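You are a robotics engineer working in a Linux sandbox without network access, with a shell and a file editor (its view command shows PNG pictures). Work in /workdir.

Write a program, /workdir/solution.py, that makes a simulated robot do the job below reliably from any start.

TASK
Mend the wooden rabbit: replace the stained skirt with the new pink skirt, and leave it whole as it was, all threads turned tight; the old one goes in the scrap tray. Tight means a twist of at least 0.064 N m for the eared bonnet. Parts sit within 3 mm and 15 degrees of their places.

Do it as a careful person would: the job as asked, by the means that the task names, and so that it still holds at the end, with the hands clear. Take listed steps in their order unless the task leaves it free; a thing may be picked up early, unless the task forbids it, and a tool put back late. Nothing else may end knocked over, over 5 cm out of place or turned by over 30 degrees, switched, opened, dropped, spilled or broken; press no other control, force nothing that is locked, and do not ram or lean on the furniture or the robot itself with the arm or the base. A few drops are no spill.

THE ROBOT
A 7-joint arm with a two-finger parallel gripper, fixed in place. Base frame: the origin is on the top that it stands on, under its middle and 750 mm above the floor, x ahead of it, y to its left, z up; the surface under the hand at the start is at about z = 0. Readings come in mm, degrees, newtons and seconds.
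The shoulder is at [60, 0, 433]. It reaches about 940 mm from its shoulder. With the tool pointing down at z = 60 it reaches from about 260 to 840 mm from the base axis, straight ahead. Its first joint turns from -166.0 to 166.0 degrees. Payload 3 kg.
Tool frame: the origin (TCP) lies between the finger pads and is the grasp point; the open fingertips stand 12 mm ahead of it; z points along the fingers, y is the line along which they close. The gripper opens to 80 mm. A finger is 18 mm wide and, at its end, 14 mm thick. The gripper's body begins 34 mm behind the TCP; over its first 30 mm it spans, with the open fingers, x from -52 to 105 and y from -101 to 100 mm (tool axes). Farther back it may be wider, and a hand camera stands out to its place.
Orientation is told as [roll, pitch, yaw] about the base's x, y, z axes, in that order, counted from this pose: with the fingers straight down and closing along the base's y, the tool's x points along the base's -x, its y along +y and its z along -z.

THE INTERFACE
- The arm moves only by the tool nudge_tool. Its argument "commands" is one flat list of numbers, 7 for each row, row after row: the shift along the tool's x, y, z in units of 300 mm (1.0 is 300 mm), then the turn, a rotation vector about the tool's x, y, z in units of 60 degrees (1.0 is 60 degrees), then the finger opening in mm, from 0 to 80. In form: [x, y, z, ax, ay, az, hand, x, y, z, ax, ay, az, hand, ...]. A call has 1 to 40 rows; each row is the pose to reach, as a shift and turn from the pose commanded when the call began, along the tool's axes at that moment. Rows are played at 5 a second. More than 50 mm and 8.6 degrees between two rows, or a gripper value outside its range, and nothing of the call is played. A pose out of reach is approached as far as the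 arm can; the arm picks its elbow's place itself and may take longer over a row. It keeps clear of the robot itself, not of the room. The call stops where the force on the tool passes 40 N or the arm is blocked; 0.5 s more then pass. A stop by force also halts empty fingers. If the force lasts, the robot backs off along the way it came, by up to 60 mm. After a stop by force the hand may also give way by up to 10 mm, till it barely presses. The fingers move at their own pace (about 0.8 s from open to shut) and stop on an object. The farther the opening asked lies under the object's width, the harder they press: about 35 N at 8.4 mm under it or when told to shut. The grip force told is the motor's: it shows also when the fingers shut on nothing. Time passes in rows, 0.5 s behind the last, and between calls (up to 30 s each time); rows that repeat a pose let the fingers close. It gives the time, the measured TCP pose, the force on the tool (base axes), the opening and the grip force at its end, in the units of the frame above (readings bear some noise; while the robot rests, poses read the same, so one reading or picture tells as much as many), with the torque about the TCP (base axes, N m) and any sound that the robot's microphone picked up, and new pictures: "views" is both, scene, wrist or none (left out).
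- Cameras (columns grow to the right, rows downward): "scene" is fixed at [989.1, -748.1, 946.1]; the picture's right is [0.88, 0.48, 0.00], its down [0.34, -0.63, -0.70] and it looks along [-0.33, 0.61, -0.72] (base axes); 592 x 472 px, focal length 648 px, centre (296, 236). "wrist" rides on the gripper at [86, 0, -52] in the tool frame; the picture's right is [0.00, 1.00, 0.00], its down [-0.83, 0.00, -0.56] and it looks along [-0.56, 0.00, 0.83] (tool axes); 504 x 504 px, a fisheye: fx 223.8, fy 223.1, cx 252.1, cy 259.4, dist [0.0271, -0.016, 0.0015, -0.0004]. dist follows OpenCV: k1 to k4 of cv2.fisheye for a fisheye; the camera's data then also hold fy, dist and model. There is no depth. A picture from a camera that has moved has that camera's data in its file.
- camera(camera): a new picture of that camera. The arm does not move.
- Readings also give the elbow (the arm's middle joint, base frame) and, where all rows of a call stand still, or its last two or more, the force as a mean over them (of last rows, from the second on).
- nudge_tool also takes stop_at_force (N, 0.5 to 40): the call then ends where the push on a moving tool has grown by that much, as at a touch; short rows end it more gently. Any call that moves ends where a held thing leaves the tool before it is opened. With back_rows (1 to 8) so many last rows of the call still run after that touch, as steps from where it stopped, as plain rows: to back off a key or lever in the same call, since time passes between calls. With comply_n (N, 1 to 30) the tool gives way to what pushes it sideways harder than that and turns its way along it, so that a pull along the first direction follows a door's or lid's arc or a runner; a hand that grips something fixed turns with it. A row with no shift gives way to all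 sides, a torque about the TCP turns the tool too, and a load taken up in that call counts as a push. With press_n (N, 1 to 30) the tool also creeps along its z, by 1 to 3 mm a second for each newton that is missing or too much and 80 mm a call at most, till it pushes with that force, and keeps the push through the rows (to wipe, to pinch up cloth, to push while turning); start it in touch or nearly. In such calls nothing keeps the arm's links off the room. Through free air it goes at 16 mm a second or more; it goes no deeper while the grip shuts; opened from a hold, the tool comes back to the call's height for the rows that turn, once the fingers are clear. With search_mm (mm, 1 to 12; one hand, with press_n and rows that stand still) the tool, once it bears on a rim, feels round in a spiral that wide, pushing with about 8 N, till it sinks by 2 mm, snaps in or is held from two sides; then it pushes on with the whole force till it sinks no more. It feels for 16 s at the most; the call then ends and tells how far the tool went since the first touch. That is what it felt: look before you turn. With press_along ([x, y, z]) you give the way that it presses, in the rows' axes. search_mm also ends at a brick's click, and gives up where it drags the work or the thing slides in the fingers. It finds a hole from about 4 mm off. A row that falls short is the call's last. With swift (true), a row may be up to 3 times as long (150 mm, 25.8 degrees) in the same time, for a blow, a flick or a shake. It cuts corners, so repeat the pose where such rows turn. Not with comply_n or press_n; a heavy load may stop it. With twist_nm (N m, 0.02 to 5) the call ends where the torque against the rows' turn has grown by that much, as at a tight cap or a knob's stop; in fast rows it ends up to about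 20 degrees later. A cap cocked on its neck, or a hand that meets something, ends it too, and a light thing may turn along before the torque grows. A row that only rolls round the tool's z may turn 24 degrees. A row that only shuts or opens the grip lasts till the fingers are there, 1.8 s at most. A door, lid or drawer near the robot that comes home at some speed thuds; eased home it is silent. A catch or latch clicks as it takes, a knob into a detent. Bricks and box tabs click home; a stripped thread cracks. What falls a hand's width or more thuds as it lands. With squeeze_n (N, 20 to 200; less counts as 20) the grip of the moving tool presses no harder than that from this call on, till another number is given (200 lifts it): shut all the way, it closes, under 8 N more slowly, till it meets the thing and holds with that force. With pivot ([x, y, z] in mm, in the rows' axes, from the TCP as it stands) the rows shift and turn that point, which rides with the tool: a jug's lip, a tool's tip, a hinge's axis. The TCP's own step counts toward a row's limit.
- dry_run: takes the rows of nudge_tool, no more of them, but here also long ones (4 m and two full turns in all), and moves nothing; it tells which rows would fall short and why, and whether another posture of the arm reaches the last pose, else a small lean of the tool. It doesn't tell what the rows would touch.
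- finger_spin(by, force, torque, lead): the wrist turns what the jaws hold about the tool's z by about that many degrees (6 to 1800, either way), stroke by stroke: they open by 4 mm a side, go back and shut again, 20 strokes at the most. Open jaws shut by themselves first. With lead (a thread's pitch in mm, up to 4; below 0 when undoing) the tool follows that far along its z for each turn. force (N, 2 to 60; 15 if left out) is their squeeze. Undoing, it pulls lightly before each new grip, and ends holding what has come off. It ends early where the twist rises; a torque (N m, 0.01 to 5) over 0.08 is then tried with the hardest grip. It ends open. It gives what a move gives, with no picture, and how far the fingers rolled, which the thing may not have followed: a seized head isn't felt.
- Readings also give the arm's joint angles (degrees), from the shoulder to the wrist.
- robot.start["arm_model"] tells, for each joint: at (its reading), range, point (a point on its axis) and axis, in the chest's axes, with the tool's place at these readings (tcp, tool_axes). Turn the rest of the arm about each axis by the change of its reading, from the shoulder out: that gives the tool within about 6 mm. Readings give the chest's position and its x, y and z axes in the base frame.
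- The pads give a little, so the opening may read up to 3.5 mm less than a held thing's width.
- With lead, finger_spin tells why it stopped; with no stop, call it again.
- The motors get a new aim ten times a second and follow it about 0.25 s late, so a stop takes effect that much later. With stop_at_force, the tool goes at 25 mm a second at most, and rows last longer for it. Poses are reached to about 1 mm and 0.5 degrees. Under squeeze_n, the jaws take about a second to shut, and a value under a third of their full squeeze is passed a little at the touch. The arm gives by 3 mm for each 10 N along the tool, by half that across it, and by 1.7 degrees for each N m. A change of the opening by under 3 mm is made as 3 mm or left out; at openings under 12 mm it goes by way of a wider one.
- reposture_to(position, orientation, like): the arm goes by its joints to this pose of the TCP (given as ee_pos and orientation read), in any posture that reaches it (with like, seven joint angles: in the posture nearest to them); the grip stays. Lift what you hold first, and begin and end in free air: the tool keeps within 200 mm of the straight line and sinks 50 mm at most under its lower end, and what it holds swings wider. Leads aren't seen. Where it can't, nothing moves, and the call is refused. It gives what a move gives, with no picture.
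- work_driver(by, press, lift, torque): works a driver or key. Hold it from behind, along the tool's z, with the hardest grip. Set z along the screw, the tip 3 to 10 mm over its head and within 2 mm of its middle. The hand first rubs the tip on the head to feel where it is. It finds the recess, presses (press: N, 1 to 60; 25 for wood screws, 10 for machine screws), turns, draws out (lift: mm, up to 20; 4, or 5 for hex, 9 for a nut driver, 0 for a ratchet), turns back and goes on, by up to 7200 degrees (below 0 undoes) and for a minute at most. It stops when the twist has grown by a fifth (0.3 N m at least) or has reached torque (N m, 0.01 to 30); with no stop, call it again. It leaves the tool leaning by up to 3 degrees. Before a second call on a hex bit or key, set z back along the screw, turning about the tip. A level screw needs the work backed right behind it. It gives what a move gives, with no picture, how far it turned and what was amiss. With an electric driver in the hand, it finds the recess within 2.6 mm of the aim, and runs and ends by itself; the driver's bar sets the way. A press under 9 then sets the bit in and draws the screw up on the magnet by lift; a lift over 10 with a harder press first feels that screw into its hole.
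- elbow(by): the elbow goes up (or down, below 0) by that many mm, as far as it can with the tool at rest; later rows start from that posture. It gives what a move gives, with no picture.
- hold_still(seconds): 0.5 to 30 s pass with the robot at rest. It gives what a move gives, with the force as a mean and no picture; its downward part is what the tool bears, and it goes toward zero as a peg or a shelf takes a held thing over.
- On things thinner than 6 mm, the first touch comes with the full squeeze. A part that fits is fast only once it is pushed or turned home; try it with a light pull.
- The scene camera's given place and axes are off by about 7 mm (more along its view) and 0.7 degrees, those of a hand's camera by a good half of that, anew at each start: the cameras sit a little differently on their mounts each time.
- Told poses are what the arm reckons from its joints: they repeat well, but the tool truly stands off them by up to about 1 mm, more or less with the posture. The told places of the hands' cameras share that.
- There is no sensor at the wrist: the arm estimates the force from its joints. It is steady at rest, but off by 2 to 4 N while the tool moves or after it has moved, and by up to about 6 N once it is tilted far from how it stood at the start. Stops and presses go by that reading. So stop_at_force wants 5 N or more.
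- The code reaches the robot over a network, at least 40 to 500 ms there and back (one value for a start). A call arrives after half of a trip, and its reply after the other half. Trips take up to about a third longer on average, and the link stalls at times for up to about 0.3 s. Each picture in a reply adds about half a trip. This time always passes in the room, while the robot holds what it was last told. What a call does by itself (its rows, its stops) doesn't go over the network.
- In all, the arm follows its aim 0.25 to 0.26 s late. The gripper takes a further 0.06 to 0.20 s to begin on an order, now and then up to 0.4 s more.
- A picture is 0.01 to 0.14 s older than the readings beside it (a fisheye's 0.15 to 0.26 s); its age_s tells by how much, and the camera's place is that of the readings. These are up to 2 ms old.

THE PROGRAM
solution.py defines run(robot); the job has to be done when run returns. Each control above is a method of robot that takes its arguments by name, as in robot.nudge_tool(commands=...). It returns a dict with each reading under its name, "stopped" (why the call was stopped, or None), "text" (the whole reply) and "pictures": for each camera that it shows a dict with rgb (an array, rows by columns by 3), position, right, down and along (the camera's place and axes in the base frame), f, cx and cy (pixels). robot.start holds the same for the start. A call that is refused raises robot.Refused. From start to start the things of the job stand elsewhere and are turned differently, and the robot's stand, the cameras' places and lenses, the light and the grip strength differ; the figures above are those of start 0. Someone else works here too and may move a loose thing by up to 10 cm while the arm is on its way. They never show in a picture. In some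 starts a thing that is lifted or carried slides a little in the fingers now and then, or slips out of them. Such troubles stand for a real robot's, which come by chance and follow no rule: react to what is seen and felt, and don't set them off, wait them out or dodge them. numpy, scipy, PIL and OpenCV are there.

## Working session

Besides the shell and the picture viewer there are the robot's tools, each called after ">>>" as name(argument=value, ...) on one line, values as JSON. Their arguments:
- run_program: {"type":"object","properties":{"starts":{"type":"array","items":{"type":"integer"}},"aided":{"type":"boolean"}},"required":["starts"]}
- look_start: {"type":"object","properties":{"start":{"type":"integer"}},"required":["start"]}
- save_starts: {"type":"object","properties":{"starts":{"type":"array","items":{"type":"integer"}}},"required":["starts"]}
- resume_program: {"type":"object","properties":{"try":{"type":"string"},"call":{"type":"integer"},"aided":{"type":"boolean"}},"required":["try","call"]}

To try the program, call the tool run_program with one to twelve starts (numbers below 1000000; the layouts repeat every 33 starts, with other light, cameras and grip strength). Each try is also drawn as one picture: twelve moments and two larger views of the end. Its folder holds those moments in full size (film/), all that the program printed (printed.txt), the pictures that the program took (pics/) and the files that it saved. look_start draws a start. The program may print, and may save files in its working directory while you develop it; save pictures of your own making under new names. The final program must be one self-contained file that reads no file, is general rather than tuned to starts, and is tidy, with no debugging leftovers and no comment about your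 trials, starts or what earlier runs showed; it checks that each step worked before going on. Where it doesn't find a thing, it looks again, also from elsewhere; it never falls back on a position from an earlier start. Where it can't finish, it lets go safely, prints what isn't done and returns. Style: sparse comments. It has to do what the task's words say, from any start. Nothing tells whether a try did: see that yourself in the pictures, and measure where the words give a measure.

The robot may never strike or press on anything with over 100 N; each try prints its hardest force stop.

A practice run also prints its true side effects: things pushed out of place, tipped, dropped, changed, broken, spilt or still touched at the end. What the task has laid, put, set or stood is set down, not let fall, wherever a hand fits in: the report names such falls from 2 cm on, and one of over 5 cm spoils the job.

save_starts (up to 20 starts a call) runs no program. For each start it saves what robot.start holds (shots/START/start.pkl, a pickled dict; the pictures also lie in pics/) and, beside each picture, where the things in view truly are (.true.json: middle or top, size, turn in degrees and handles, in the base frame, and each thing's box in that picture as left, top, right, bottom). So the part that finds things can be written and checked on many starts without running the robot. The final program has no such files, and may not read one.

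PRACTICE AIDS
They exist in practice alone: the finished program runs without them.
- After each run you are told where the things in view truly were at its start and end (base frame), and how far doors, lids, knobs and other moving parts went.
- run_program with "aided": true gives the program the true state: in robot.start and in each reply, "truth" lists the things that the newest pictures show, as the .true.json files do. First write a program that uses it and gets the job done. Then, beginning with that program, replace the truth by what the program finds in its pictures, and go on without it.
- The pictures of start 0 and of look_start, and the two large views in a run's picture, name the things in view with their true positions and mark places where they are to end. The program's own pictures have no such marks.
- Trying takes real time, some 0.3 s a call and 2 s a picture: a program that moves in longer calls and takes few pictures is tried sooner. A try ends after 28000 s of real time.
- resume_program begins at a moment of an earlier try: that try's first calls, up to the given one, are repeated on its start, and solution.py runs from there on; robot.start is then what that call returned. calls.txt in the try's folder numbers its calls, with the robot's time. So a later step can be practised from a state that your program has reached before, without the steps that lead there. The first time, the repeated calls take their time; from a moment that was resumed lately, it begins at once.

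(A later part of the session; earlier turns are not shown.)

```bash
cd /workdir; cat src/20_arm* src/30_room* src/40_plan*
```

```text
# ---------------------------------------------------------------- moving the arm

CARRY = 10  # mm a row: a part is carried slowly


class Slip(Trouble):
    """The held part has left the fingers."""


class Bump(Trouble):
    """The arm has run into something."""


class OutOfReach(Trouble):
    """The arm has stopped short of a pose."""


class Arm:
    """Keeps the commanded pose (p, R) apart from the measured one (tcp, tool).

    An opening under `least` means that the held part is gone."""

    def __init__(self, robot):
        self.robot, self.kin = robot, Kinematics(robot.start)
        self.opening, self.least, self.mount = 80, -1, np.zeros(6)
        self.cast = colour_cast(robot.start["pictures"]["wrist"])
        self.read(robot.start)
        self.sync()

    @property
    def loaded(self):
        return self.least > 0

    def read(self, reply):
        self.reply, self.width = reply, reply["width"]
        self.q, self.tcp = np.array(reply["joint angles"]), np.array(reply["ee_pos"], float)
        self.tool = Rotation.from_euler("xyz", reply["orientation"], degrees=True).as_matrix() @ DOWN

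    def sync(self):
        self.p, self.R = self.tcp, self.tool

    def rows(self, poses):
        rows = [[*self.R.T @ (p - self.p) / 300, *rotvec(self.R.T @ R) / 60, self.opening] for p, R in poses]
        return np.ravel(rows).tolist()

    def follow(self, poses, **options):
        """Plays the poses; tells whether a touch ended them."""
        for i in range(0, len(poses), 40):
            chunk = poses[i:i + 40]
            self.read(self.robot.nudge_tool(commands=self.rows(chunk), **options))
            try:
                self.check()
            except Trouble as trouble:
                self.sync()
                if "stop_at_force" in options and isinstance(trouble, Bump):
                    return True
                raise
            self.p, self.R = chunk[-1]
        return False

    def line(self, p, R, step):
        shift, spin = p - self.p, rotvec(R @ self.R.T)
        count = int(np.ceil(max(np.linalg.norm(shift) / step, np.linalg.norm(spin) / 7, 1)))
        return [(self.p + shift * i / count, turn(spin * i / count) @ self.R) for i in range(1, count + 1)]

    def move(self, p, R=None, step=None, **options):
        return self.follow(self.line(p, self.R if R is None else R, step or (CARRY if self.loaded else 30)), **options)

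    def feel(self, p, R=None, step=5, force=6, **options):
        """A guarded move; tells whether it met something."""
        return self.move(p, R, step, stop_at_force=force, **options)

    def reach(self, p, R=None, force=7, **options):
        """A guarded move that has to get there. The force reading is noisy, so a stop counts only if it repeats."""
        for attempt in range(5):
            before = self.tcp
            if not self.feel(p, R, force=force, **options):
                return
            if attempt and np.linalg.norm(self.tcp - before) < 1.5:
                break
        raise Trouble("something is in the hand's way")

    def lower(self, p, slack=4):
        """Goes down until something bears, which should be no more than `slack` over p."""
        if self.p[2] > p[2] + slack + 2:
            self.reach(p + (slack + 2) * UP)
        for _ in range(6):
            before = self.tcp[2]
            if not self.feel(p - 20 * UP, step=1.5, force=5):
                raise Trouble("the part found nothing to stand on")
            if self.tcp[2] < p[2] + 2 or before - self.tcp[2] < 0.5:
                break
        if self.tcp[2] > p[2] + slack:
            raise Trouble("the part would not go down")

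    def settle(self):
        """Takes out what the arm lags behind its command."""
        p, R = self.p, self.R
        self.move(2 * p - self.tcp, R @ self.tool.T @ R)
        self.p, self.R = p, R

    def wiggle(self, p):
        """Rubs in small circles round p."""
        self.follow([(p + 1.2 * ray(heading), self.R) for heading in range(0, 540, 36)] + [(p, self.R)])

    def roll(self, angle, press=0, pitch=0, rate=8):
        """Turns about the upright, rising as on a thread and held down by `press` meanwhile."""
        angles = np.linspace(0, angle, int(np.ceil(abs(angle) / rate)) + 1)
        poses = [(self.p + pitch * a / 360 * UP, turn(a * UP) @ self.R) for a in angles]
        self.follow([(p - press * UP, R) for p, R in poses] + poses[-1:])

    def fingers(self, opening, squeeze=200):
        self.opening = opening
        self.follow([(self.p, self.R)], squeeze_n=squeeze)

    def glide(self, q):
        """Takes the tool slowly along the way that it would go to the posture."""
        p, R = self.kin.forward(np.linspace(self.q, q, 41))[:2]
        rows = (np.linalg.norm(np.diff(p, axis=0), axis=1).sum() / CARRY
                + np.linalg.norm(rotvec(R[1:] @ R[:-1].swapaxes(1, 2)), axis=1).sum() / 5)
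        picks = np.linspace(40, 0, min(int(rows) + 1, 40), endpoint=False).astype(int)[::-1]
        self.read(self.robot.nudge_tool(commands=self.rows(zip(p[picks], R[picks]))))
        self.sync()
        with suppress(OutOfReach):
            self.check()

    def reposture(self, q, longest=70):
        """Goes to a posture by the joints, in steps short enough to keep to the straight way between them."""
        longest = min(longest, 25) if self.loaded else longest
        begin, count = self.q, int((np.abs(q - self.q) / (1, 1, 1, 1, 1, 1, 2.5)).max() // longest) + 1
        for i in range(1, count + 1):
            like = begin + (q - begin) * i / count
            p, R = (value[0] for value in self.kin.forward(like[None])[:2])
            orientation = Rotation.from_matrix(R @ DOWN).as_euler("xyz", degrees=True)
            try:
                if self.loaded:
                    self.glide(like)
                self.read(self.robot.reposture_to(position=p.tolist(), orientation=orientation.tolist(), like=like.tolist()))
            except self.robot.Refused:
                if longest < 20:
                    raise
                return self.reposture(q, longest / 2)
            self.sync()
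            self.check()

    def check(self):
        stopped = self.reply["stopped"]
        if "held thing" in (stopped or "") or self.width < self.least:
            raise Slip("the part slipped in the fingers")
        if stopped:
            raise Bump(stopped)
        if "out of reach" in self.reply["text"]:
            raise OutOfReach("a pose was out of reach")

    def wait(self, seconds=0.5):
        self.read(self.robot.hold_still(seconds=seconds))

    def look(self):
        self.wait()
        self.check()
        return View(self.robot.camera(camera="wrist")["pictures"]["wrist"], self.cast, self.mount, self.width)


# ---------------------------------------------------------------- what stands about

CELL, CLUTTER = 5, 285
# The robot's own stand: a slab (middle, half sizes) on a round foot, and a mast (place, radius).
SLAB, FOOT, MAST = (np.array([-30, 45, 85]), np.array([171, 176, 16])), 125, (np.array([-170, 172]), 45)


def plain_ground(view):
    """Masks of the bare table, and of the table and the floor: large even areas, wooden or dark."""
    light = view.tone[..., 2]
    grain = cv2.GaussianBlur((light - cv2.GaussianBlur(light, (0, 0), 2)) ** 2, (0, 0), 1.2)
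    wood = np.linalg.norm(cv2.blur(view.tone[..., :2], (3, 3)) - TONES[TABLE][:2], axis=-1) < 0.14
    masks = []
    for kind, least in ((wood, 300), (~wood & (light < -0.3), 4000)):
        areas, _ = ndimage.label(ndimage.binary_opening(kind & (grain < 0.03 ** 2) & (view.open > 0), iterations=2))
        large = (areas > 0) & (np.bincount(areas.ravel())[areas] > least)
        masks.append(ndimage.binary_dilation(large, iterations=2))
    return np.float32(masks[0]), np.float32(masks[0] | masks[1])


def stereo_heights(views, grid):
    """For each pixel of each view, the height at which the other views agree with it; huge if at none."""
    size, window = (2 * len(grid),) * 2, (9, 9)
    pixels = np.dstack(np.indices(views[0].open.shape)[::-1])[1::3, 1::3]
    slopes = [rays[..., :2] / np.maximum(-rays[..., 2:], 0.05) for rays in (view.rays(pixels) for view in views)]
    levels, scores = np.arange(0, CLUTTER, 5), []
    for z in levels:
        maps = [cv2.resize(view.project(grid + z * UP), size) for view in views]
        seen = [cv2.blur(lookup(view.open, m), window) > 0.99 for view, m in zip(views, maps)]
        detail = [lookup(view.tone[..., 2], m) for view, m in zip(views, maps)]
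        detail = [d - cv2.blur(d, window) for d in detail]
        detail = [d * s / np.sqrt(cv2.blur(d * d, window) + 0.02 ** 2) for d, s in zip(detail, seen)]
        scores.append([])
        for view, mine, slope in zip(views, detail, slopes):
            agree = np.sort([cv2.blur(mine * other, window) for other in detail if other is not mine], 0)[-2:].mean(0)
            places = view.origin[:2] + slope * (view.origin[2] - z) - grid[0, 0, :2]
            scores[-1].append(lookup(agree, places[..., ::-1] * 2 / CELL + 0.5))
    scores = ndimage.uniform_filter(np.array(scores), (1, 1, 3, 3))
    heights = np.where(scores.max(0) > 0.5, levels[scores.argmax(0)], 1000).astype(np.float32)
    heights = ndimage.grey_opening(ndimage.median_filter(heights, (1, 3, 3)), (1, 5, 5))
    return [cv2.resize(h, views[0].open.shape, interpolation=cv2.INTER_NEAREST) for h in heights]


class Room:
    """A height map round the rabbit. What has not been seen counts as tall clutter."""

    def __init__(self, centre, lens):
        self.grid, self.lens = square(500, CELL) + at(centre, 0), lens
        self.set(np.full(self.grid.shape[:2], CLUTTER), np.zeros(self.grid.shape[:2], bool))

    def chart(self, views, things):
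        """Lowers the map wherever the views see through to something farther; the things are left out."""
        levels = np.arange(10, CLUTTER, 10)
        under = np.min([thing.footprint(self.grid) for thing in things], 0) < 14
        slab = (np.abs(self.grid - SLAB[0]) < SLAB[1] + 15)[..., :2].all(-1)
        votes, sights = np.zeros((2, len(levels), *under.shape))
        wood = under.copy()
        for view, surface in zip(views, stereo_heights(views, self.grid)):
            table, ground = plain_ground(view)
            wood |= view.sample(table, self.grid)[0] > 0.5
            for i, z in enumerate(levels):
                pixels = view.project(self.grid + z * UP)
                seen = lookup(view.open, pixels) > 0.99
                sights[i] += seen
                votes[i] += seen * (2 * lookup(ground, pixels) + (lookup(surface, pixels, cv2.INTER_NEAREST) < z))
        heights, standing = np.zeros(under.shape), np.ones_like(under)
        for z, solid, sure in zip(levels, (votes < 1.9) & ~under & ~slab, sights >= 3):
            standing = ndimage.binary_opening(solid & ndimage.binary_dilation(standing), np.ones((2, 2)))
            standing = ndimage.binary_dilation(standing, iterations=4, mask=solid & sure)
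            heights[standing] = z + 5
        self.set(heights, wood & (heights == 0) & ~slab)

    def set(self, heights, bare):
        """`inland` tells how far a place lies inside the bare part of the table, `brink` how far from the table's edge."""
        self.brink = ndimage.distance_transform_edt(bare | (heights > 0)) * CELL
        self.inland = (ndimage.distance_transform_edt(bare) - ndimage.distance_transform_edt(~bare)) * CELL
        heights[[0, -1]] = heights[:, [0, -1]] = CLUTTER
        self.heights, self.levels = heights, np.arange(15, CLUTTER + 1, 10)
        self.spaces = np.dstack([cv2.distanceTransform(np.uint8(heights <= level - 5), cv2.DIST_L2, 5) * CELL
                                 for level in self.levels])

    def cells(self, points):
        index = np.rint((points[..., :2] - self.grid[0, 0, :2]) / CELL).astype(int)
        return tuple(np.moveaxis(np.clip(index, 0, len(self.grid) - 1), -1, 0))

    def gaps(self, centres, radii, things):
        """How far each sphere stays from everything but the table itself."""
        over = np.maximum(centres[..., 2:].astype(np.float32) - self.levels.astype(np.float32), 0)
        gaps = [np.sqrt((self.spaces[self.cells(centres)] ** 2 + over ** 2).min(-1)),
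                np.linalg.norm(np.maximum(np.abs(centres - SLAB[0]) - SLAB[1], 0), axis=-1),
                np.hypot(np.linalg.norm(centres[..., :2], axis=-1) - FOOT, np.maximum(centres[..., 2] - SLAB[0][2], 0)),
                np.linalg.norm(centres[..., :2] - MAST[0], axis=-1) - MAST[1],
                np.linalg.norm(centres - self.lens, axis=-1) - 70]
        return np.min(gaps + [thing.distance(centres) for thing in things], 0) - radii


# ---------------------------------------------------------------- choosing postures

@dataclass
class Way:
    """Poses for the hand to follow from free air, with the arm's postures along them."""
    choice: object
    cost: float
    p: np.ndarray
    R: np.ndarray
    q: np.ndarray = None


def tightness(gap):
    return 8 * np.exp(-np.maximum(gap, 0) / 10)


def between(values, count=3):
    """The values along axis 1 with further ones in between."""
    steps = np.arange((values.shape[1] - 1) * count + 1) / count
    return np.einsum("ij,nj...->ni...", np.maximum(1 - np.abs(steps[:, None] - np.arange(values.shape[1])), 0), values)


class Planner:
    def __init__(self, arm, room):
        self.arm, self.kin, self.room = arm, arm.kin, room

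    def clearance(self, q, things, opening=80, handled=()):
        """How far the arm stays from the room, the things and itself. The hand may be near `handled` things."""
        centres, radii = self.kin.spheres(q, opening)
        links, hand = slice(4, len(LINK_SPHERES)), slice(len(LINK_SPHERES), None)
        arm = self.room.gaps(centres[:, links], radii[links], [*things, *handled])
        return np.min([np.minimum(arm, centres[:, links, 2] - radii[links]).min(1) - 5,
                       self.room.gaps(centres[:, hand], radii[hand], things).min(1),
                       self.kin.self_gap(centres, radii) - 8], 0)

    def rank(self, ways, things, opening=80, handled=(), load=0, limit=50, least=2):
        """Gives the ways postures and sorts them by room and reach; drops those that can't be gone."""
        if not ways:
            return []
        costs, p, R = (np.array([getattr(way, key) for way in ways], float) for key in ("cost", "p", "R"))
        hand = np.vstack([hand_spheres(opening), (0, 0, 0, load)])
        wrists = np.linalg.norm(p - 215 * R[..., 2] - self.kin.shoulder, axis=-1)
        strain = np.exp((wrists.max(1) - 690) / 30) + np.exp((280 - wrists.min(1)) / 50)
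        picks = np.argsort(costs + strain)[:25 * limit]
        gaps = self.room.gaps(between(p[picks, :, None] + hand[:, :3] @ R[picks].swapaxes(-1, -2)), hand[:, 3], things)
        gaps = gaps.min((1, 2))
        order = np.argsort((costs + strain)[picks] + tightness(gaps) + 1e6 * (gaps <= least))[:min(limit, (gaps > least).sum())]
        if not len(order):
            return []
        count, mid, picks = p.shape[1], p.shape[1] // 2, picks[order]
        seeds = np.concatenate([self.kin.seeds(p[picks, mid]), np.tile(self.arm.q, (len(picks), 1, 1))], 1)
        picks, gaps = np.repeat(picks, seeds.shape[1]), np.repeat(gaps[order], seeds.shape[1])
        q = np.zeros((len(picks), count, 7))
        q[:, mid], good = self.kin.inverse(p[picks, mid], R[picks, mid], seeds.reshape(-1, 7), settle=22)
        for i in [*range(mid + 1, count), *range(mid - 1, -1, -1), None]:
            picks, gaps, q = picks[good], gaps[good], q[good]
            if not len(picks):
                return []
            if i is not None:
                q[:, i], good = self.kin.inverse(p[picks, i], R[picks, i], q[:, i - np.sign(i - mid)])
        gaps = np.minimum(gaps, self.clearance(q.reshape(-1, 7), things, opening, handled).reshape(-1, count).min(1))
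        margins = self.kin.margin(q).min(1)
        costs = (costs[picks] + tightness(gaps) + 8 * np.exp(-margins / 7) + np.abs(q[:, 0] - self.arm.q)[:, :6].max(1) / 120
                 + np.abs(np.diff(q[..., :6], axis=1)).max(-1, initial=0).sum(1) / 150)
        return [replace(ways[picks[i]], cost=costs[i], p=p[picks[i]], R=R[picks[i]], q=q[i])
                for i in np.argsort(costs) if gaps[i] > least and margins[i] > 3]

    def sweep(self, way):
        """Spheres (x, y, z, radius) that the arm fills near the table on this way."""
        centres, radii = self.kin.spheres(between(way.q[None])[0], 76)
        spheres = np.dstack([centres, np.broadcast_to(radii, centres.shape[:2])]).reshape(-1, 4)
        return spheres[spheres[:, 2] - spheres[:, 3] < 110]

    def route(self, goal, things, load, inland):
        """Postures that lead clear of everything to the goal, or None.

        A load reaches that far round the TCP; it is kept about `inland` mm inside the bare table."""
        begin = self.arm.q

        def room_at(q):
            """The gap to everything, the tool's height, and how far it is inside the bare table."""
            tcp = self.kin.forward(q)[0]
            gap = np.minimum(self.clearance(q, things), self.room.gaps(tcp, load, things))
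            return np.stack([gap, tcp[:, 2], self.room.inland[self.room.cells(tcp)]], -1)

        def length(a, b):
            return np.linalg.norm(a - b, axis=-1)

        def clear(a, b):
            q = np.linspace(a, b, 27, axis=-2)[..., 1:-1, :].reshape(-1, 7)
            gap = np.min(at_ends[:, :1] - 1 + 0.25 * length(q, ends[:, None]), 0)
            room = room_at(q)
            return ((room[:, 0] >= np.minimum(gap, 20)) & (room[:, 1:] >= wanted).all(1)).reshape(-1, 25).all(1)

        ends = np.array([begin, goal])
        at_ends = room_at(ends)
        wanted = np.minimum((95, inland), at_ends[:, 1:].min(0) - 10)
        if clear(begin, goal)[0]:
            return [goal]
        spread = np.linspace(8, 45, 300)[:, None] * np.random.default_rng(0).normal(size=(3, 300, 7))
        vias = np.vstack([(begin + goal) / 2 + spread[0], begin + spread[1] / 2, goal + spread[2] / 2])
        vias = np.clip(vias, self.kin.limits[:, 0] + 8, self.kin.limits[:, 1] - 8)
        vias = vias[(room_at(vias) >= (35, 105, wanted[1])).all(1)]
        vias = vias[np.argsort(length(begin, vias) + length(vias, goal))[:250]]
        if not len(vias):
            return None
        outward, inward = clear(begin, vias), clear(vias, goal)
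        if (outward & inward).any():
            return [vias[outward & inward][0], goal]
        first, second = (vias[i] for i in np.nonzero(outward[:, None] & inward))
        picks = np.argsort(length(begin, first) + 2 * length(first, second) + length(second, goal))[:250]
        picks = picks[clear(first[picks], second[picks])] if len(picks) else picks
        return [first[picks[0]], second[picks[0]], goal] if len(picks) else None
```

```bash
cd /workdir; cat src/50_ways* src/60_bench*
```

```text
# ---------------------------------------------------------------- grips and ways

ROD, ABOVE, HOVER, TRAY_FLOOR = 171, 217, 150, 4
ORDER = ("pink skirt", "bodice", "collar", "head", "bonnet")
ANY_SIDE = range(0, 360, 15)


@dataclass
class Handling:
    """How a part is handled on the rod: `dips` gives the TCP's height over its foot for each dip of the fingers."""
    seat: float
    width: float
    opening: float
    sides: list
    dips: dict
    skew_cost: float
    waist: float
    safe_tilt: float


def about(*angles):
    return [side + angle for side in (0, 180) for angle in angles]


PARTS = {
    "stained skirt": Handling(22, 54.7, 76, ANY_SIDE, {20: 21}, 0, waist=21, safe_tilt=38),
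    "pink skirt": Handling(22, 54.7, 76, ANY_SIDE, {33: 21}, 0, waist=21, safe_tilt=38),
    "bodice": Handling(72, 49.5, 72, about(-20, -10, 0, 10, 20), {40: 28}, 2, waist=27, safe_tilt=24),
    "collar": Handling(110, 43, 66, ANY_SIDE, {45: 15.5}, 0, waist=5, safe_tilt=40),
    "head": Handling(120, 44, 70, about(-30, -15, 0, 15, 30), dict.fromkeys((45, 60, 75, 90), 21.5), 0.7, waist=21, safe_tilt=14),
    "bonnet": Handling(161, 6, 50, about(90), {90: 39}, 0, waist=15, safe_tilt=42)}


@dataclass(eq=False)
class Grip:
    """The tool's place and axes in a part's own axes."""
    p: np.ndarray
    R: np.ndarray
    cost: float = 0

    @staticmethod
    def of(part, p, R):
        return Grip((p - part.p) @ part.R, part.R.T @ R)

    def on(self, part):
        return part.p + part.R @ self.p, part.R @ self.R


def rod_grips(name):
    """The grips for a part on the rod. The head is best held from above, with its face toward the camera."""
    part = PARTS[name]
    for side, (dip, height) in product(part.sides, part.dips.items()):
        blind = name == "head" and abs(wrap(side)) > 90
        yield Grip(height * UP, aim(side, dip), part.skew_cost * (wrap(side, 180) / 20) ** 2 + (max(part.dips) - dip) / 15 + 3 * blind)


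GRIPS = {name: list(rod_grips(name)) for name in PARTS}


def ahead(R):
    return np.cross(UP, R[:, 1])


def lowest(dip):
    """The TCP's height at which the hand meets the table."""
    return np.interp(dip, (20, 30, 34, 38, 60, 90, 116, 120), (34.4, 23.9, 19.3, 15.5, 15.1, 13, 16, 22))


def landing(part, grip, dips=range(21, 121, 2)):
    """The held part's most nearly upright pose on the table, with its cost, among the hand's dips."""
    options = []
    for dip in dips:
        pose = part.resting(np.zeros(3), aim(0, dip) @ grip.R.T)
        drop = max(lowest(dip) - grip.on(pose)[0][2], 0)
        lean = pose.tilt / PARTS[part.name].safe_tilt
        options.append((drop + min(3 * lean ** 2, 7 + lean / 2), pose.shift(drop * UP)))
    return min(options, key=lambda option: option[0])


def free_grips(part, cramped):
    """Grips on a part that lies or stands anyhow, to set it down again as nearly upright as can be.

    In a cramped place it is taken with the fingertips, with the hand rolled, or a skirt by its band."""
    handling, lying = PARTS[part.name], 25 < part.tilt < 155
    headings = bearing(part.R[:, 2]) + np.array(about(-12, 0, 12)) if lying else part.facing + np.array(handling.sides)
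    headings = ANY_SIDE if cramped and part.name == "head" else headings
    waists = [handling.dips[90] if part.name == "bonnet" and not lying else handling.waist] + [49] * (cramped and "skirt" in part.name)
    extras = [(6, 0), (6, -12), (6, 12)] if cramped else [(0, 0)]
    points, grips = SURFACES[part.name] @ part.R.T + part.p, []
    for heading, dip, waist, (back, roll) in product(headings, (33, 45, 55, 65, 78, 90, 100, 110, 117), waists, extras):
        R, p = aim(heading, dip) @ turn(roll * UP), part.p + part.R[:, 2] * waist
        back = max(back, (lowest(dip) + abs(roll) / 1.5 + points[:, 2].min() + 1 - p[2]) / -R[2, 2])
        if back < 16 and ((points - p) @ R[:, 2]).min() + back > -32:
            grips.append(Grip.of(part, p - back * R[:, 2], R))
            grips[-1].cost = landing(part, grips[-1], range(21, 121, 4))[0] + (back / 8) ** 2 + 5 * abs(R[:, 1] @ part.R[:, 2])
    return grips


def make_way(choice, cost, poses):
    return Way(choice, cost, *(np.array(column) for column in zip(*poses)))


def table_way(grip, part, cost=0, slide=0):
    """Straight down to a part's place; with `slide`, down behind it and then level."""
    p, R = grip.on(part)
    back = p - slide * ahead(R)
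    poses = [(at(back, HOVER), R), (back + (4 if slide else 55) * UP, R), (p, R)]
    return make_way((grip, part, slide), cost + bool(slide), poses)


def rod_way(name, grip, stand, facing, window=0, cost=0):
    """From a lookout behind the rod, over it, and down to the part's seat.

    For the bonnet the hand goes on to roll a quarter turn to either side of the angle `window`."""
    seat = PARTS[name].seat
    p, R = grip.on(Thing(name, at(stand.p, seat), facing))
    top = at(p, max(ABOVE, p[2] - seat + ROD + 7))
    poses = [(top - (70 if R[2, 2] > -0.9 else 60) * ahead(R), R), (top, R)]
    if name == "bonnet":
        poses += [(p, turn(angle * UP) @ R) for angle in (0, window, window - 90, window, window + 90)]
    elif name == "pink skirt":
        # Steeply held, the camera would meet the rod: the hand swivels flat about the pads on the way down.
        flat = turn(R[:, 1] * (np.degrees(np.arcsin(-R[2, 2])) - 20))
        pads = at(p, seat + 12.5)
        low = pads + flat @ (p - pads)
        poses += [(at(p, 135), R), (at(low, 95), flat @ R), (low, flat @ R)]
    else:
        poses += [((top + p) / 2, R), (p, R)]
    return make_way((grip, facing, window), cost + grip.cost, poses)


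# ---------------------------------------------------------------- where things are, and where they can go

def cheapest(ways):
    return sorted(ways, key=lambda way: way.cost)


class Bench:
    """The rabbit as it stands (`stack`), the things on the table (`loose`) and the part in the hand."""

    def __init__(self, arm, room):
        self.arm, self.room, self.planner = arm, room, Planner(arm, room)
        self.stack, self.loose, self.held, self.grip = [], [], None, None

    @property
    def stand(self):
        return self.stack[0]

    @property
    def things(self):
        return self.stack + self.loose

    def named(self, name):
        return next(thing for thing in [*self.things, self.held] if thing and thing.name == name)

    def besides(self, part):
        return [thing for thing in self.things if thing.name != part.name]

    def floor(self, p):
        """The point under p on the table, in the tray or on the stand's base."""
        return at(p, TRAY_FLOOR * (self.named("tray").footprint(p) < 0) + 9 * (self.stand.footprint(p) < 0))

    def rod_ways(self, part, grips=None, spins=(0,)):
        """Ways to the part's seat. A round part may be spun from the way it should face."""
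        facing = part.facing if part in self.stack else self.stand.facing
        windows = range(-90, 91, 30) if part.name == "bonnet" else (0,)
        ways = [rod_way(part.name, grip, self.stand, facing + spin, window, 6 * (spin and part.name == "collar"))
                for grip in grips or GRIPS[part.name] for spin in spins for window in windows]
        for way in ways:  # a part that slips should not land by the table's edge
            behind = self.stand.p - np.outer((70, 150), ahead(way.R[0]))
            way.cost += 2 * np.exp(-self.room.brink[self.room.cells(behind)] / 50).sum()
        others = [thing for thing in self.loose if thing.name != part.name]
        return self.planner.rank(ways, others, PARTS[part.name].opening, self.stack)

    def table_ways(self, part, costs, others, opening=None):
        """Ways to a part on the table, for the grips that have a cost."""
        ways = [table_way(grip, part, cost, slide) for grip, cost in costs.items() for slide in (0, 45)]
        return self.planner.rank(ways, others, opening or PARTS[part.name].opening, limit=50 + len(ways) // 30)

    def free_ways(self, part, others):
        ways = []
        for cramped in (False, True):
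            if not ways or ways[0].cost > 10:
                ways = cheapest(ways + self.table_ways(part, {grip: grip.cost for grip in free_grips(part, cramped)}, others, 76))
        return ways

    def onward_ways(self, part):
        """For each grip, its ways to the rod."""
        onward = {}
        for way in self.rod_ways(part):
            onward.setdefault(way.choice[0], []).append(way)
        return onward

    def fit_ways(self, part, others, onward):
        """Ways to an upright part with a grip that also takes it onto the rod."""
        if part.tilt > 1 or not onward:
            return []
        if part.name == "pink skirt":
            return self.table_ways(part, dict.fromkeys(GRIPS[part.name], 0), others)
        costs = {grip: ways[0].cost for grip, ways in onward.items()}
        ways = self.table_ways(part, {**dict.fromkeys(GRIPS[part.name] * (part.name == "collar"), 12), **costs}, others)
        for way in ways:
            way.cost += min((np.abs(rod.q[0] - way.q[0])[:6].max() for rod in onward.get(way.choice[0], ())), default=0) / 120
        return cheapest(ways)

    def tray_ways(self, part, grip):
        """Ways to set the part into the tray; the hand may have to be steeper than it holds the part."""
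        tray, ways = self.named("tray"), []
        for dip in (45, 55, 70, 90):
            cost, pose = landing(part, grip, [dip])
            for heading in ANY_SIDE if pose.tilt < PARTS[part.name].safe_tilt else ():
                ways.append(table_way(grip, pose.copy().shift(at(tray.p, TRAY_FLOOR), turn(heading * UP)), cost / 2))
        return self.planner.rank(ways, self.besides(part), 64)

    def parking_ways(self, part, grip, reserved=(), booked=()):
        """Ways to bare places where the part is out of the reserved ways and clear of the booked places."""
        others, pose = self.besides(part), landing(part, grip)[1]
        space = self.room.inland[::3, ::3] - part.radius
        places = self.room.grid[::3, ::3][space > 12]
        beside = np.min([thing.footprint(places) for thing in [*others, *booked]], 0) - part.radius
        spheres = np.vstack([self.planner.sweep(way) for way in reserved] + [[(0, 0, 999, 0)]])
        level = np.maximum(np.linalg.norm(places[:, None, :2] - spheres[:, :2], axis=-1) - part.radius, 0)
        gap = (np.hypot(level, np.maximum(spheres[:, 2] - part.height, 0)) - spheres[:, 3]).min(1)
        costs = (tightness(gap) + tightness(beside) / 2 + 3 * np.exp(-space[space > 12] / 35)
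                 + np.linalg.norm(places - self.stand.p, axis=1) / 200)
        picks = np.argsort(costs + 1e6 * ((gap < 4) | (beside < 8)))[:min(200, ((gap >= 4) & (beside >= 8)).sum())]
        ways = [table_way(grip, pose.copy().shift(places[i], turn(heading * UP)), costs[i])
                for i in picks for heading in range(i % 2 * 15, 360, 30)]
        return self.planner.rank(ways, others, PARTS[part.name].opening, load=part.radius, limit=80)

    def laying_ways(self, part, grip):
        """Ways to lay the part on its side so that the next grip can stand it up."""
        ways, tried = [], []
        for way in self.parking_ways(part, grip):
            pose = way.choice[1]
            lying = part.resting(at(pose.middle, 0), aim(bearing(pose.R[:, 2]), 0))
            if len(tried) < 30 and len(ways) < 9 and all(
                    np.linalg.norm(lying.p - old.p) > 40 or lying.R[:, 2] @ old.R[:, 2] < 0.8 for old in tried):
                tried.append(lying)
                ways += [replace(way, cost=way.cost + then.cost) for then in self.free_ways(lying, self.besides(part))[:1]]
        return cheapest(ways)

    def regrip_ways(self, part, grip):
        """Ways to set the part down where it can be taken with a better grip."""
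        pose, ways = landing(part, grip)[1], []
        if pose.tilt > PARTS[part.name].safe_tilt:
            return self.laying_ways(part, grip)
        for better, rods in list(self.onward_ways(part).items())[:1 if part.name in ROUND else 6]:
            goals = {(*then.choice[1].p, then.choice[1].facing): then for then in self.parking_ways(part, better)[::-1]}
            for then, spin in product(goals.values(), range(0, 360, 30) if part.name in ROUND else (0,)):
                spin += then.choice[1].facing - stood_up(pose).facing
                ways.append(table_way(grip, pose.copy().shift(at(then.choice[1].p, 0), turn(spin * UP)), then.cost + rods[0].cost))
        return self.planner.rank(ways, self.besides(part), 76, load=part.radius, limit=80)

    def reserve(self, current):
        """The ways that later steps need, and places booked for the parts that come off after the current one."""
        pink, stained = self.named("pink skirt"), self.named("stained skirt")
        rods = {part: self.rod_ways(part)[:1] for part in dict.fromkeys([*self.stack[1:], current, pink])}
        ways, booked = [way for best in rods.values() for way in best], []
        if stained in self.stack:
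            bare = [self.stand, *(thing for thing in self.loose if thing is not pink)]
            ways += self.tray_ways(stained, GRIPS[stained.name][0])[:1]
            direct = self.fit_ways(pink, bare, rods[pink])
            ways += (direct or self.free_ways(pink, bare))[:1]
            for part in [pink] * (not direct) + self.stack[2:]:
                for rod in rods[part]:
                    for way in self.parking_ways(part, rod.choice[0], ways, booked)[:1]:
                        ways.append(way)
                        booked.append(way.choice[1])
        return ways, booked


def stood_up(pose, level=0):
    """The part as it stands once it has rocked onto its foot."""
    axis = pose.R[:, 2]
    upright = Thing(pose.name, at(pose.p, level))
    upright.R = turn(unit(np.cross(axis, UP)) * pose.tilt) @ pose.R
    return upright
```

```bash
cd /workdir; cat src/70_look*
```

```text
# ---------------------------------------------------------------- keeping track of things

# Places for the hand camera to look from: how far beside the thing, and how high.
HIGH, LOW, BESIDE = ((120, 620), (300, 600)), ((110, 428), (240, 413)), ((180, 300),)
NEAR, CLOSE = ((130, 225), (170, 205)), ((135, 150), (165, 170))
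GAZES = ((0, 90), (0, 105), (180, 55), (180, 40), (90, 60), (270, 60))
# How freely a fit may shift (mm) and turn (degrees) a thing.
UPRIGHT, NUDGED, TUMBLED = np.array([8, 8, 0, 0, 0, 10]), np.array([8, 8, 0, 0, 0, 3]), np.array([5, 5, 2, 10, 10, 10])
IN_HAND, ON_ROD = np.array([3, 0.5, 3, 0.7, 4, 5]), np.array([0.5, 0.5, 2, 0, 0, 10])


class Scout(Bench):
    def __init__(self, robot):
        self.robot, arm = robot, Arm(robot)
        super().__init__(arm, Room(np.zeros(3), np.array(robot.start["pictures"]["scene"]["position"])))
        self.first = View(robot.start["pictures"]["wrist"], arm.cast), arm.tcp, arm.tool
        self.lost, self.way, self.failed = [], None, []

    def go(self, ways):
        """Takes the hand to the beginning of the best of the ways that it can get to."""
        def cost(way):
            return way.cost + sum(6 * np.exp(-np.abs(way.q - q).max() / 20) for q in self.failed if q.shape == way.q.shape)

        for self.way in sorted(ways, key=cost)[:15]:
            goal, load = self.way.q[0], 45 * bool(self.held)
            routes = (self.planner.route(goal, self.things, load, inland) for inland in (35, 0, -999)[0 if load else 2:])
            route = next(filter(None, routes), None)
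            try:
                for q in route or ():
                    self.arm.reposture(q)
            except self.robot.Refused:
                continue
            if route:
                return self.way
        raise Trouble("the arm finds no clear way")

    def tour(self, centre, tiers, spread=330):
        """One view from each of the tiers, so that they show as much as can be of the place round the centre."""
        arm, (first, p, R) = self.arm, self.first
        ways = []
        for tier in set(tiers):
            for side, (reach, height), (spin, dip) in product(range(0, 360, 30), tier, GAZES):
                tool, lens = aim(side + spin, dip), at(centre, height) + reach * ray(side)
                ways.append(make_way((lens, tier), 0, [(lens - tool @ CAMERA, tool)]))
        ways = [way for way in ways if way.p[0, 2] > 90]
        ways = self.planner.rank(ways, self.things, load=45 * bool(self.held), limit=300, least=18)
        probes = (square(420, 60).reshape(-1, 1, 3) + np.outer((40, 150, 260), UP)).reshape(-1, 3) * spread / 330
        need = np.exp(-(np.linalg.norm(probes[:, :2] + 0.3 * spread * unit(centre[:2]), axis=1) / spread) ** 2)
        probes += centre
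        sights = [first.sample(first.open, (probes[None] - way.p[0]) @ way.R[0] @ R.T + p)[1][0]
                  * unit(way.choice[0] - probes)[:, 2] ** 2 for way in ways]
        taken, views = [], []

        def cost(way, sight, tier):
            novelty = min((np.linalg.norm(way.choice[0] - old.choice[0]) / min(200, 1.5 * spread)
                           + np.linalg.norm(rotvec(way.R[0] @ old.R[0].T)) / 90 for old in taken), default=0)
            travel = np.abs(way.q[0] - arm.q).max() / 150 + np.linalg.norm(way.q[0] - arm.q) / 400
            strain = 6 * np.exp(-arm.kin.margin(way.q[0]) / 7)
            line = np.linspace(centre + 25 * UP, way.choice[0], 30)[3:]
            hidden = (self.room.heights[self.room.cells(line)] > line[:, 2]).any() and spread < 200
            return 9 * (way.choice[1] != tier) + 5 * hidden + travel + strain - novelty - 6 * sight @ need / need.sum()

        for tier in tiers:
            for way, sight in zip(ways, sights):
                way.cost = cost(way, sight, tier)
            taken.append(self.go(ways))
            need *= 1 - 0.6 * next(sight for way, sight in zip(ways, sights) if way is taken[-1])
            views.append(self.look())
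        return views

    def scene(self):
        picture = self.robot.camera(camera="scene")["pictures"]["scene"]
        return View(picture, colour_cast(picture))

    def survey(self):
        """Finds the rabbit, the pink skirt and the tray, corrects the hand camera's mount and maps the rest."""
        rabbit = [Thing("stand", np.zeros(3))] + [Thing(name, PARTS[name].seat * UP) for name in ("stained skirt", *ORDER[1:])]
        pink, tray = Thing("pink skirt", np.zeros(3)), Thing("tray", np.zeros(3))
        views, mount = [self.first[0]], self.arm.mount
        for attempt in range(3):
            search([self.scene()], rabbit, np.zeros(3), 950)
            self.room = self.planner.room = Room(rabbit[0].p, self.room.lens)
            views += self.tour(rabbit[0].p, (HIGH,) * 4 + (LOW,) * 3)
            reach = 450 + 200 * attempt
            if search(views, rabbit, rabbit[0].p, reach - 300) > 0.24 and search(views, [pink], rabbit[0].p, reach, rabbit) > 0.24:
                fit(views, [rabbit, [pink]], UPRIGHT, mount=mount, windows=(8, 5, 4, 3))
                if search(views, [tray], rabbit[0].p, reach, [*rabbit, pink]) > 0.4:
                    if fit(views, [rabbit, [pink], [tray]], UPRIGHT, mount=mount, windows=(4, 3, 2)).min() > 0.5:
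                        self.stack, self.loose = rabbit, [pink, tray]
                        self.room.chart(views, [rabbit[0], pink, tray])
                        return
            views, mount[:] = [], 0
        raise Trouble("the rabbit, the pink skirt and the tray were not all found")

    def track(self):
        if self.held:
            self.held.R = self.arm.tool @ self.grip.R.T
            self.held.p = self.arm.tcp - self.held.R @ self.grip.p

    def look(self):
        view = self.arm.look()
        self.track()
        return view

    def hiders(self, group):
        names = [thing.name for thing in group]
        return [thing for thing in [*self.things, self.held] if thing and thing.name not in names]

    def match(self, views, group, play, windows=(8, 5, 3, 2), frame=np.eye(3)):
        """Fits copies of the group to the views. Gives them with a score from 0 to 2, by outline and by colour."""
        trial, others = [thing.copy() for thing in group], self.hiders(group)
        outline = fit(views, [trial], play, others, windows=windows, frame=frame)[0]
        colour = resemblance(views, trial, others)[0]
        return (outline + colour) * (outline > 0.5 and colour > 0.15), trial

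    @staticmethod
    def adopt(group, trial):
        for thing, new in zip(group, trial):
            thing.p, thing.R = new.p, new.R

    def shows(self, view, group):
        sketch = Sketch(view, group, self.hiders(group), size=50)
        return (sketch.mine & sketch.open).sum() > 0.25 * Sketch(view, group, size=50).mine.sum()

    def lose(self, thing):
        self.lost = [other for other in self.lost if other is not thing] + [thing]

    def locate(self, group, views=None, slack=10):
        """Measures the group's place unless it is hidden; it counts as lost if it isn't about where it was."""
        views = [view for view in views or [self.look()] if self.shows(view, group)]
        if not views:
            return
        score, trial = self.match(views, group, NUDGED, (10, 6, 3, 2))
        if not score or np.linalg.norm(trial[0].p - group[0].p) > slack:
            self.lose(group[0])
            raise Trouble(f"the {group[0].name} is not where it was")
        self.adopt(group, trial)

    def find_fixture(self, thing):
        """Looks for the rabbit or the tray round where it was."""
        group = self.stack if thing is self.stand else [thing]
        views = self.tour(thing.p, (LOW,) * 3, 220)
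        trial = [member.copy() for member in group]
        search(views, trial, thing.p, 200, self.hiders(group))
        score, trial = self.match(views, trial, UPRIGHT)
        if not score:
            raise Trouble(f"the {thing.name} is not in sight")
        self.adopt(group, trial)

    def seated(self, views, part):
        """The score and pose of the part on its seat, facing the way that is most like the views."""
        seat = part.p if part is self.stand else at(self.stand.p, PARTS[part.name].seat)
        axes = [part.R] if part.name in ROUND and part.tilt < 1 else attitudes(part, [0], 30)
        trials = likest(views, part, [seat], axes, self.hiders([part]), 0, 1)
        rivals = [trial for trial in trials if abs(wrap(trial.facing - trials[0].facing)) > 90]
        score, (pose,) = max((self.match(views, [trial], ON_ROD, (5, 3, 2)) for trial in trials[:2] + rivals[:1]), key=lambda m: m[0])
        return score, self.right_way_round(views, pose)

    def right_way_round(self, views, part):
        """A bonnet's front is told by the pink insides of its ears alone."""
        def pinkness(pose):
            return sum(weight ** 2 * (view.sample(view.tone[..., 0] + view.tone[..., 1], points[None])[0].mean() - 0.2)
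                       for view in views for colour, weight, points in Sketch(view, [pose], self.hiders([part])).patches()
                       if colour == PINK)

        return max(part, part.copy().shift(0, turn(180 * part.R[:, 2]), part.p), key=pinkness) if part.name == "bonnet" else part

    def dropped(self, views, part, centre, reach):
        """Scores and rough poses for the part on the table, however it lies; the likeliest first."""
        taken = [thing for thing in self.loose if thing.name != "tray"]
        places = [self.floor(p) for p in sightings(views, part, centre, reach, 12)
                  if self.room.inland[self.room.cells(p)] > -20 and all(thing.footprint(p) > 5 for thing in taken)]
        axes = [*attitudes(part, [0], 120), *attitudes(part, [np.median(LYING[part.name])], 60)]
        trials = [likest(views, part, [place], axes, self.hiders([part]), 30, 5)[0] for place in places[:5]]
        return sorted(((self.likeness(views, trial), trial) for trial in trials), key=lambda m: -m[0])

    def likeness(self, views, part):
        return resemblance(views, [part], self.hiders([part]), rim=False)[0]

    def head_matches(self, views, place, others):
        """Scores and poses for the head, which is placed as a ball first and then turned by its marks."""
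        ball = likest(views, Thing("ball", place), [place], [np.eye(3)], others, 12, 2)[0]
        fit(views, [[ball]], TUMBLED * (1, 1, 1, 0, 0, 0), others)
        for marks, R in head_attitudes(views, ball.middle):
            head = Thing("head", ball.middle - 20 * UP).shift(0, R, ball.middle)
            score, pose = self.match(views, [head], TUMBLED / 2, (4, 3, 2))
            yield score and max(score + 0.3 * marks, 0.1), pose

    def lying(self, views, part):
        """The score and pose of a part whose place on the table is roughly known."""
        place, others, matches = self.floor(part.middle), self.hiders([part]), []
        if part.name == "head":
            matches += self.head_matches(views, place, others)
        else:
            for group, count in (([0], 3), ([180] * (part.name not in ("bonnet", "collar")), 2), (LYING[part.name], 6)):
                trials = likest(views, part, [place], attitudes(part, group, 30), others, 18, 3)
                matches += [self.match(views, [trial], TUMBLED) for trial in trials[:count]]
        score, (pose,) = max(matches, key=lambda m: m[0])
        if pose.tilt < 10 or pose.tilt > 170 and part.name == "collar":
            score, (pose,) = self.match(views, [Thing(part.name, self.floor(pose.middle), pose.facing)], UPRIGHT, (4, 3, 2))
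        return score, self.right_way_round(views, pose)

    def find_part(self, part):
        """Looks for a part that has dropped or been moved. Tells whether it is on the rod."""
        if part in self.loose:
            self.loose.remove(part)
        centre, views = at(part.middle, 0), []
        next_up = len(self.stack) <= len(ORDER) and PARTS[part.name].seat == PARTS[ORDER[len(self.stack) - 1]].seat
        for tiers, reach in (((LOW,) * 3, 220), ((HIGH,) * 3 + (LOW,) * 2, 480)):
            views += self.tour(centre, tiers, min(reach, 330))
            self.locate(self.stack, views)
            on_rod, seated = self.seated(views, part) if next_up else (0, part)
            guesses = [guess for guess in self.dropped(views, part, centre, reach) if guess[0] > 0.1][:2]
            if on_rod and all(self.likeness(views, seated) > 0.8 * like for like, _ in guesses):
                self.adopt([part], [seated])
                self.stack.append(part)
                return True
            for _, rough in guesses:
                self.loose.append(rough)
                try:
                    score, pose = self.lying(self.tour(at(rough.middle, 0), (NEAR,) + (CLOSE,) * 3, 60), rough)
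                finally:
                    self.loose.remove(rough)
                if score:
                    self.adopt([part], [pose])
                    self.loose.append(part)
                    return False
        raise Trouble(f"the {part.name} is not in sight")

    def check_grip(self, view):
        """Measures how the held part sits in the fingers, where it may slide and swivel. Tells whether it was seen."""
        tcp, tool = self.arm.tcp, self.arm.tool
        play = IN_HAND * (0.05 if self.held.name == "head" else 1, 1, 1, 1, 1, 1)  # a ball's outline tells little of its distance

        def trial(slide, swivel):
            part = self.held.copy().shift(-slide * UP, turn(swivel * tool[:, 1]), tcp)
            score, pose = self.match([view], [part], play, (12, 8, 4, 3), np.stack([ahead(tool), tool[:, 1], UP], 1))
            return score - 0.1 * bool(slide or swivel), pose

        score, pose = trial(0, 0)
        if score < 1.3:
            score, pose = max((trial(*slip) for slip in product((0, 8, 17, 27, 38), range(-40, 41, 10))), key=lambda m: m[0])
        if score > 0:
            self.adopt([self.held], pose)
            self.grip = Grip.of(self.held, tcp, tool)
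        return score > 0
```

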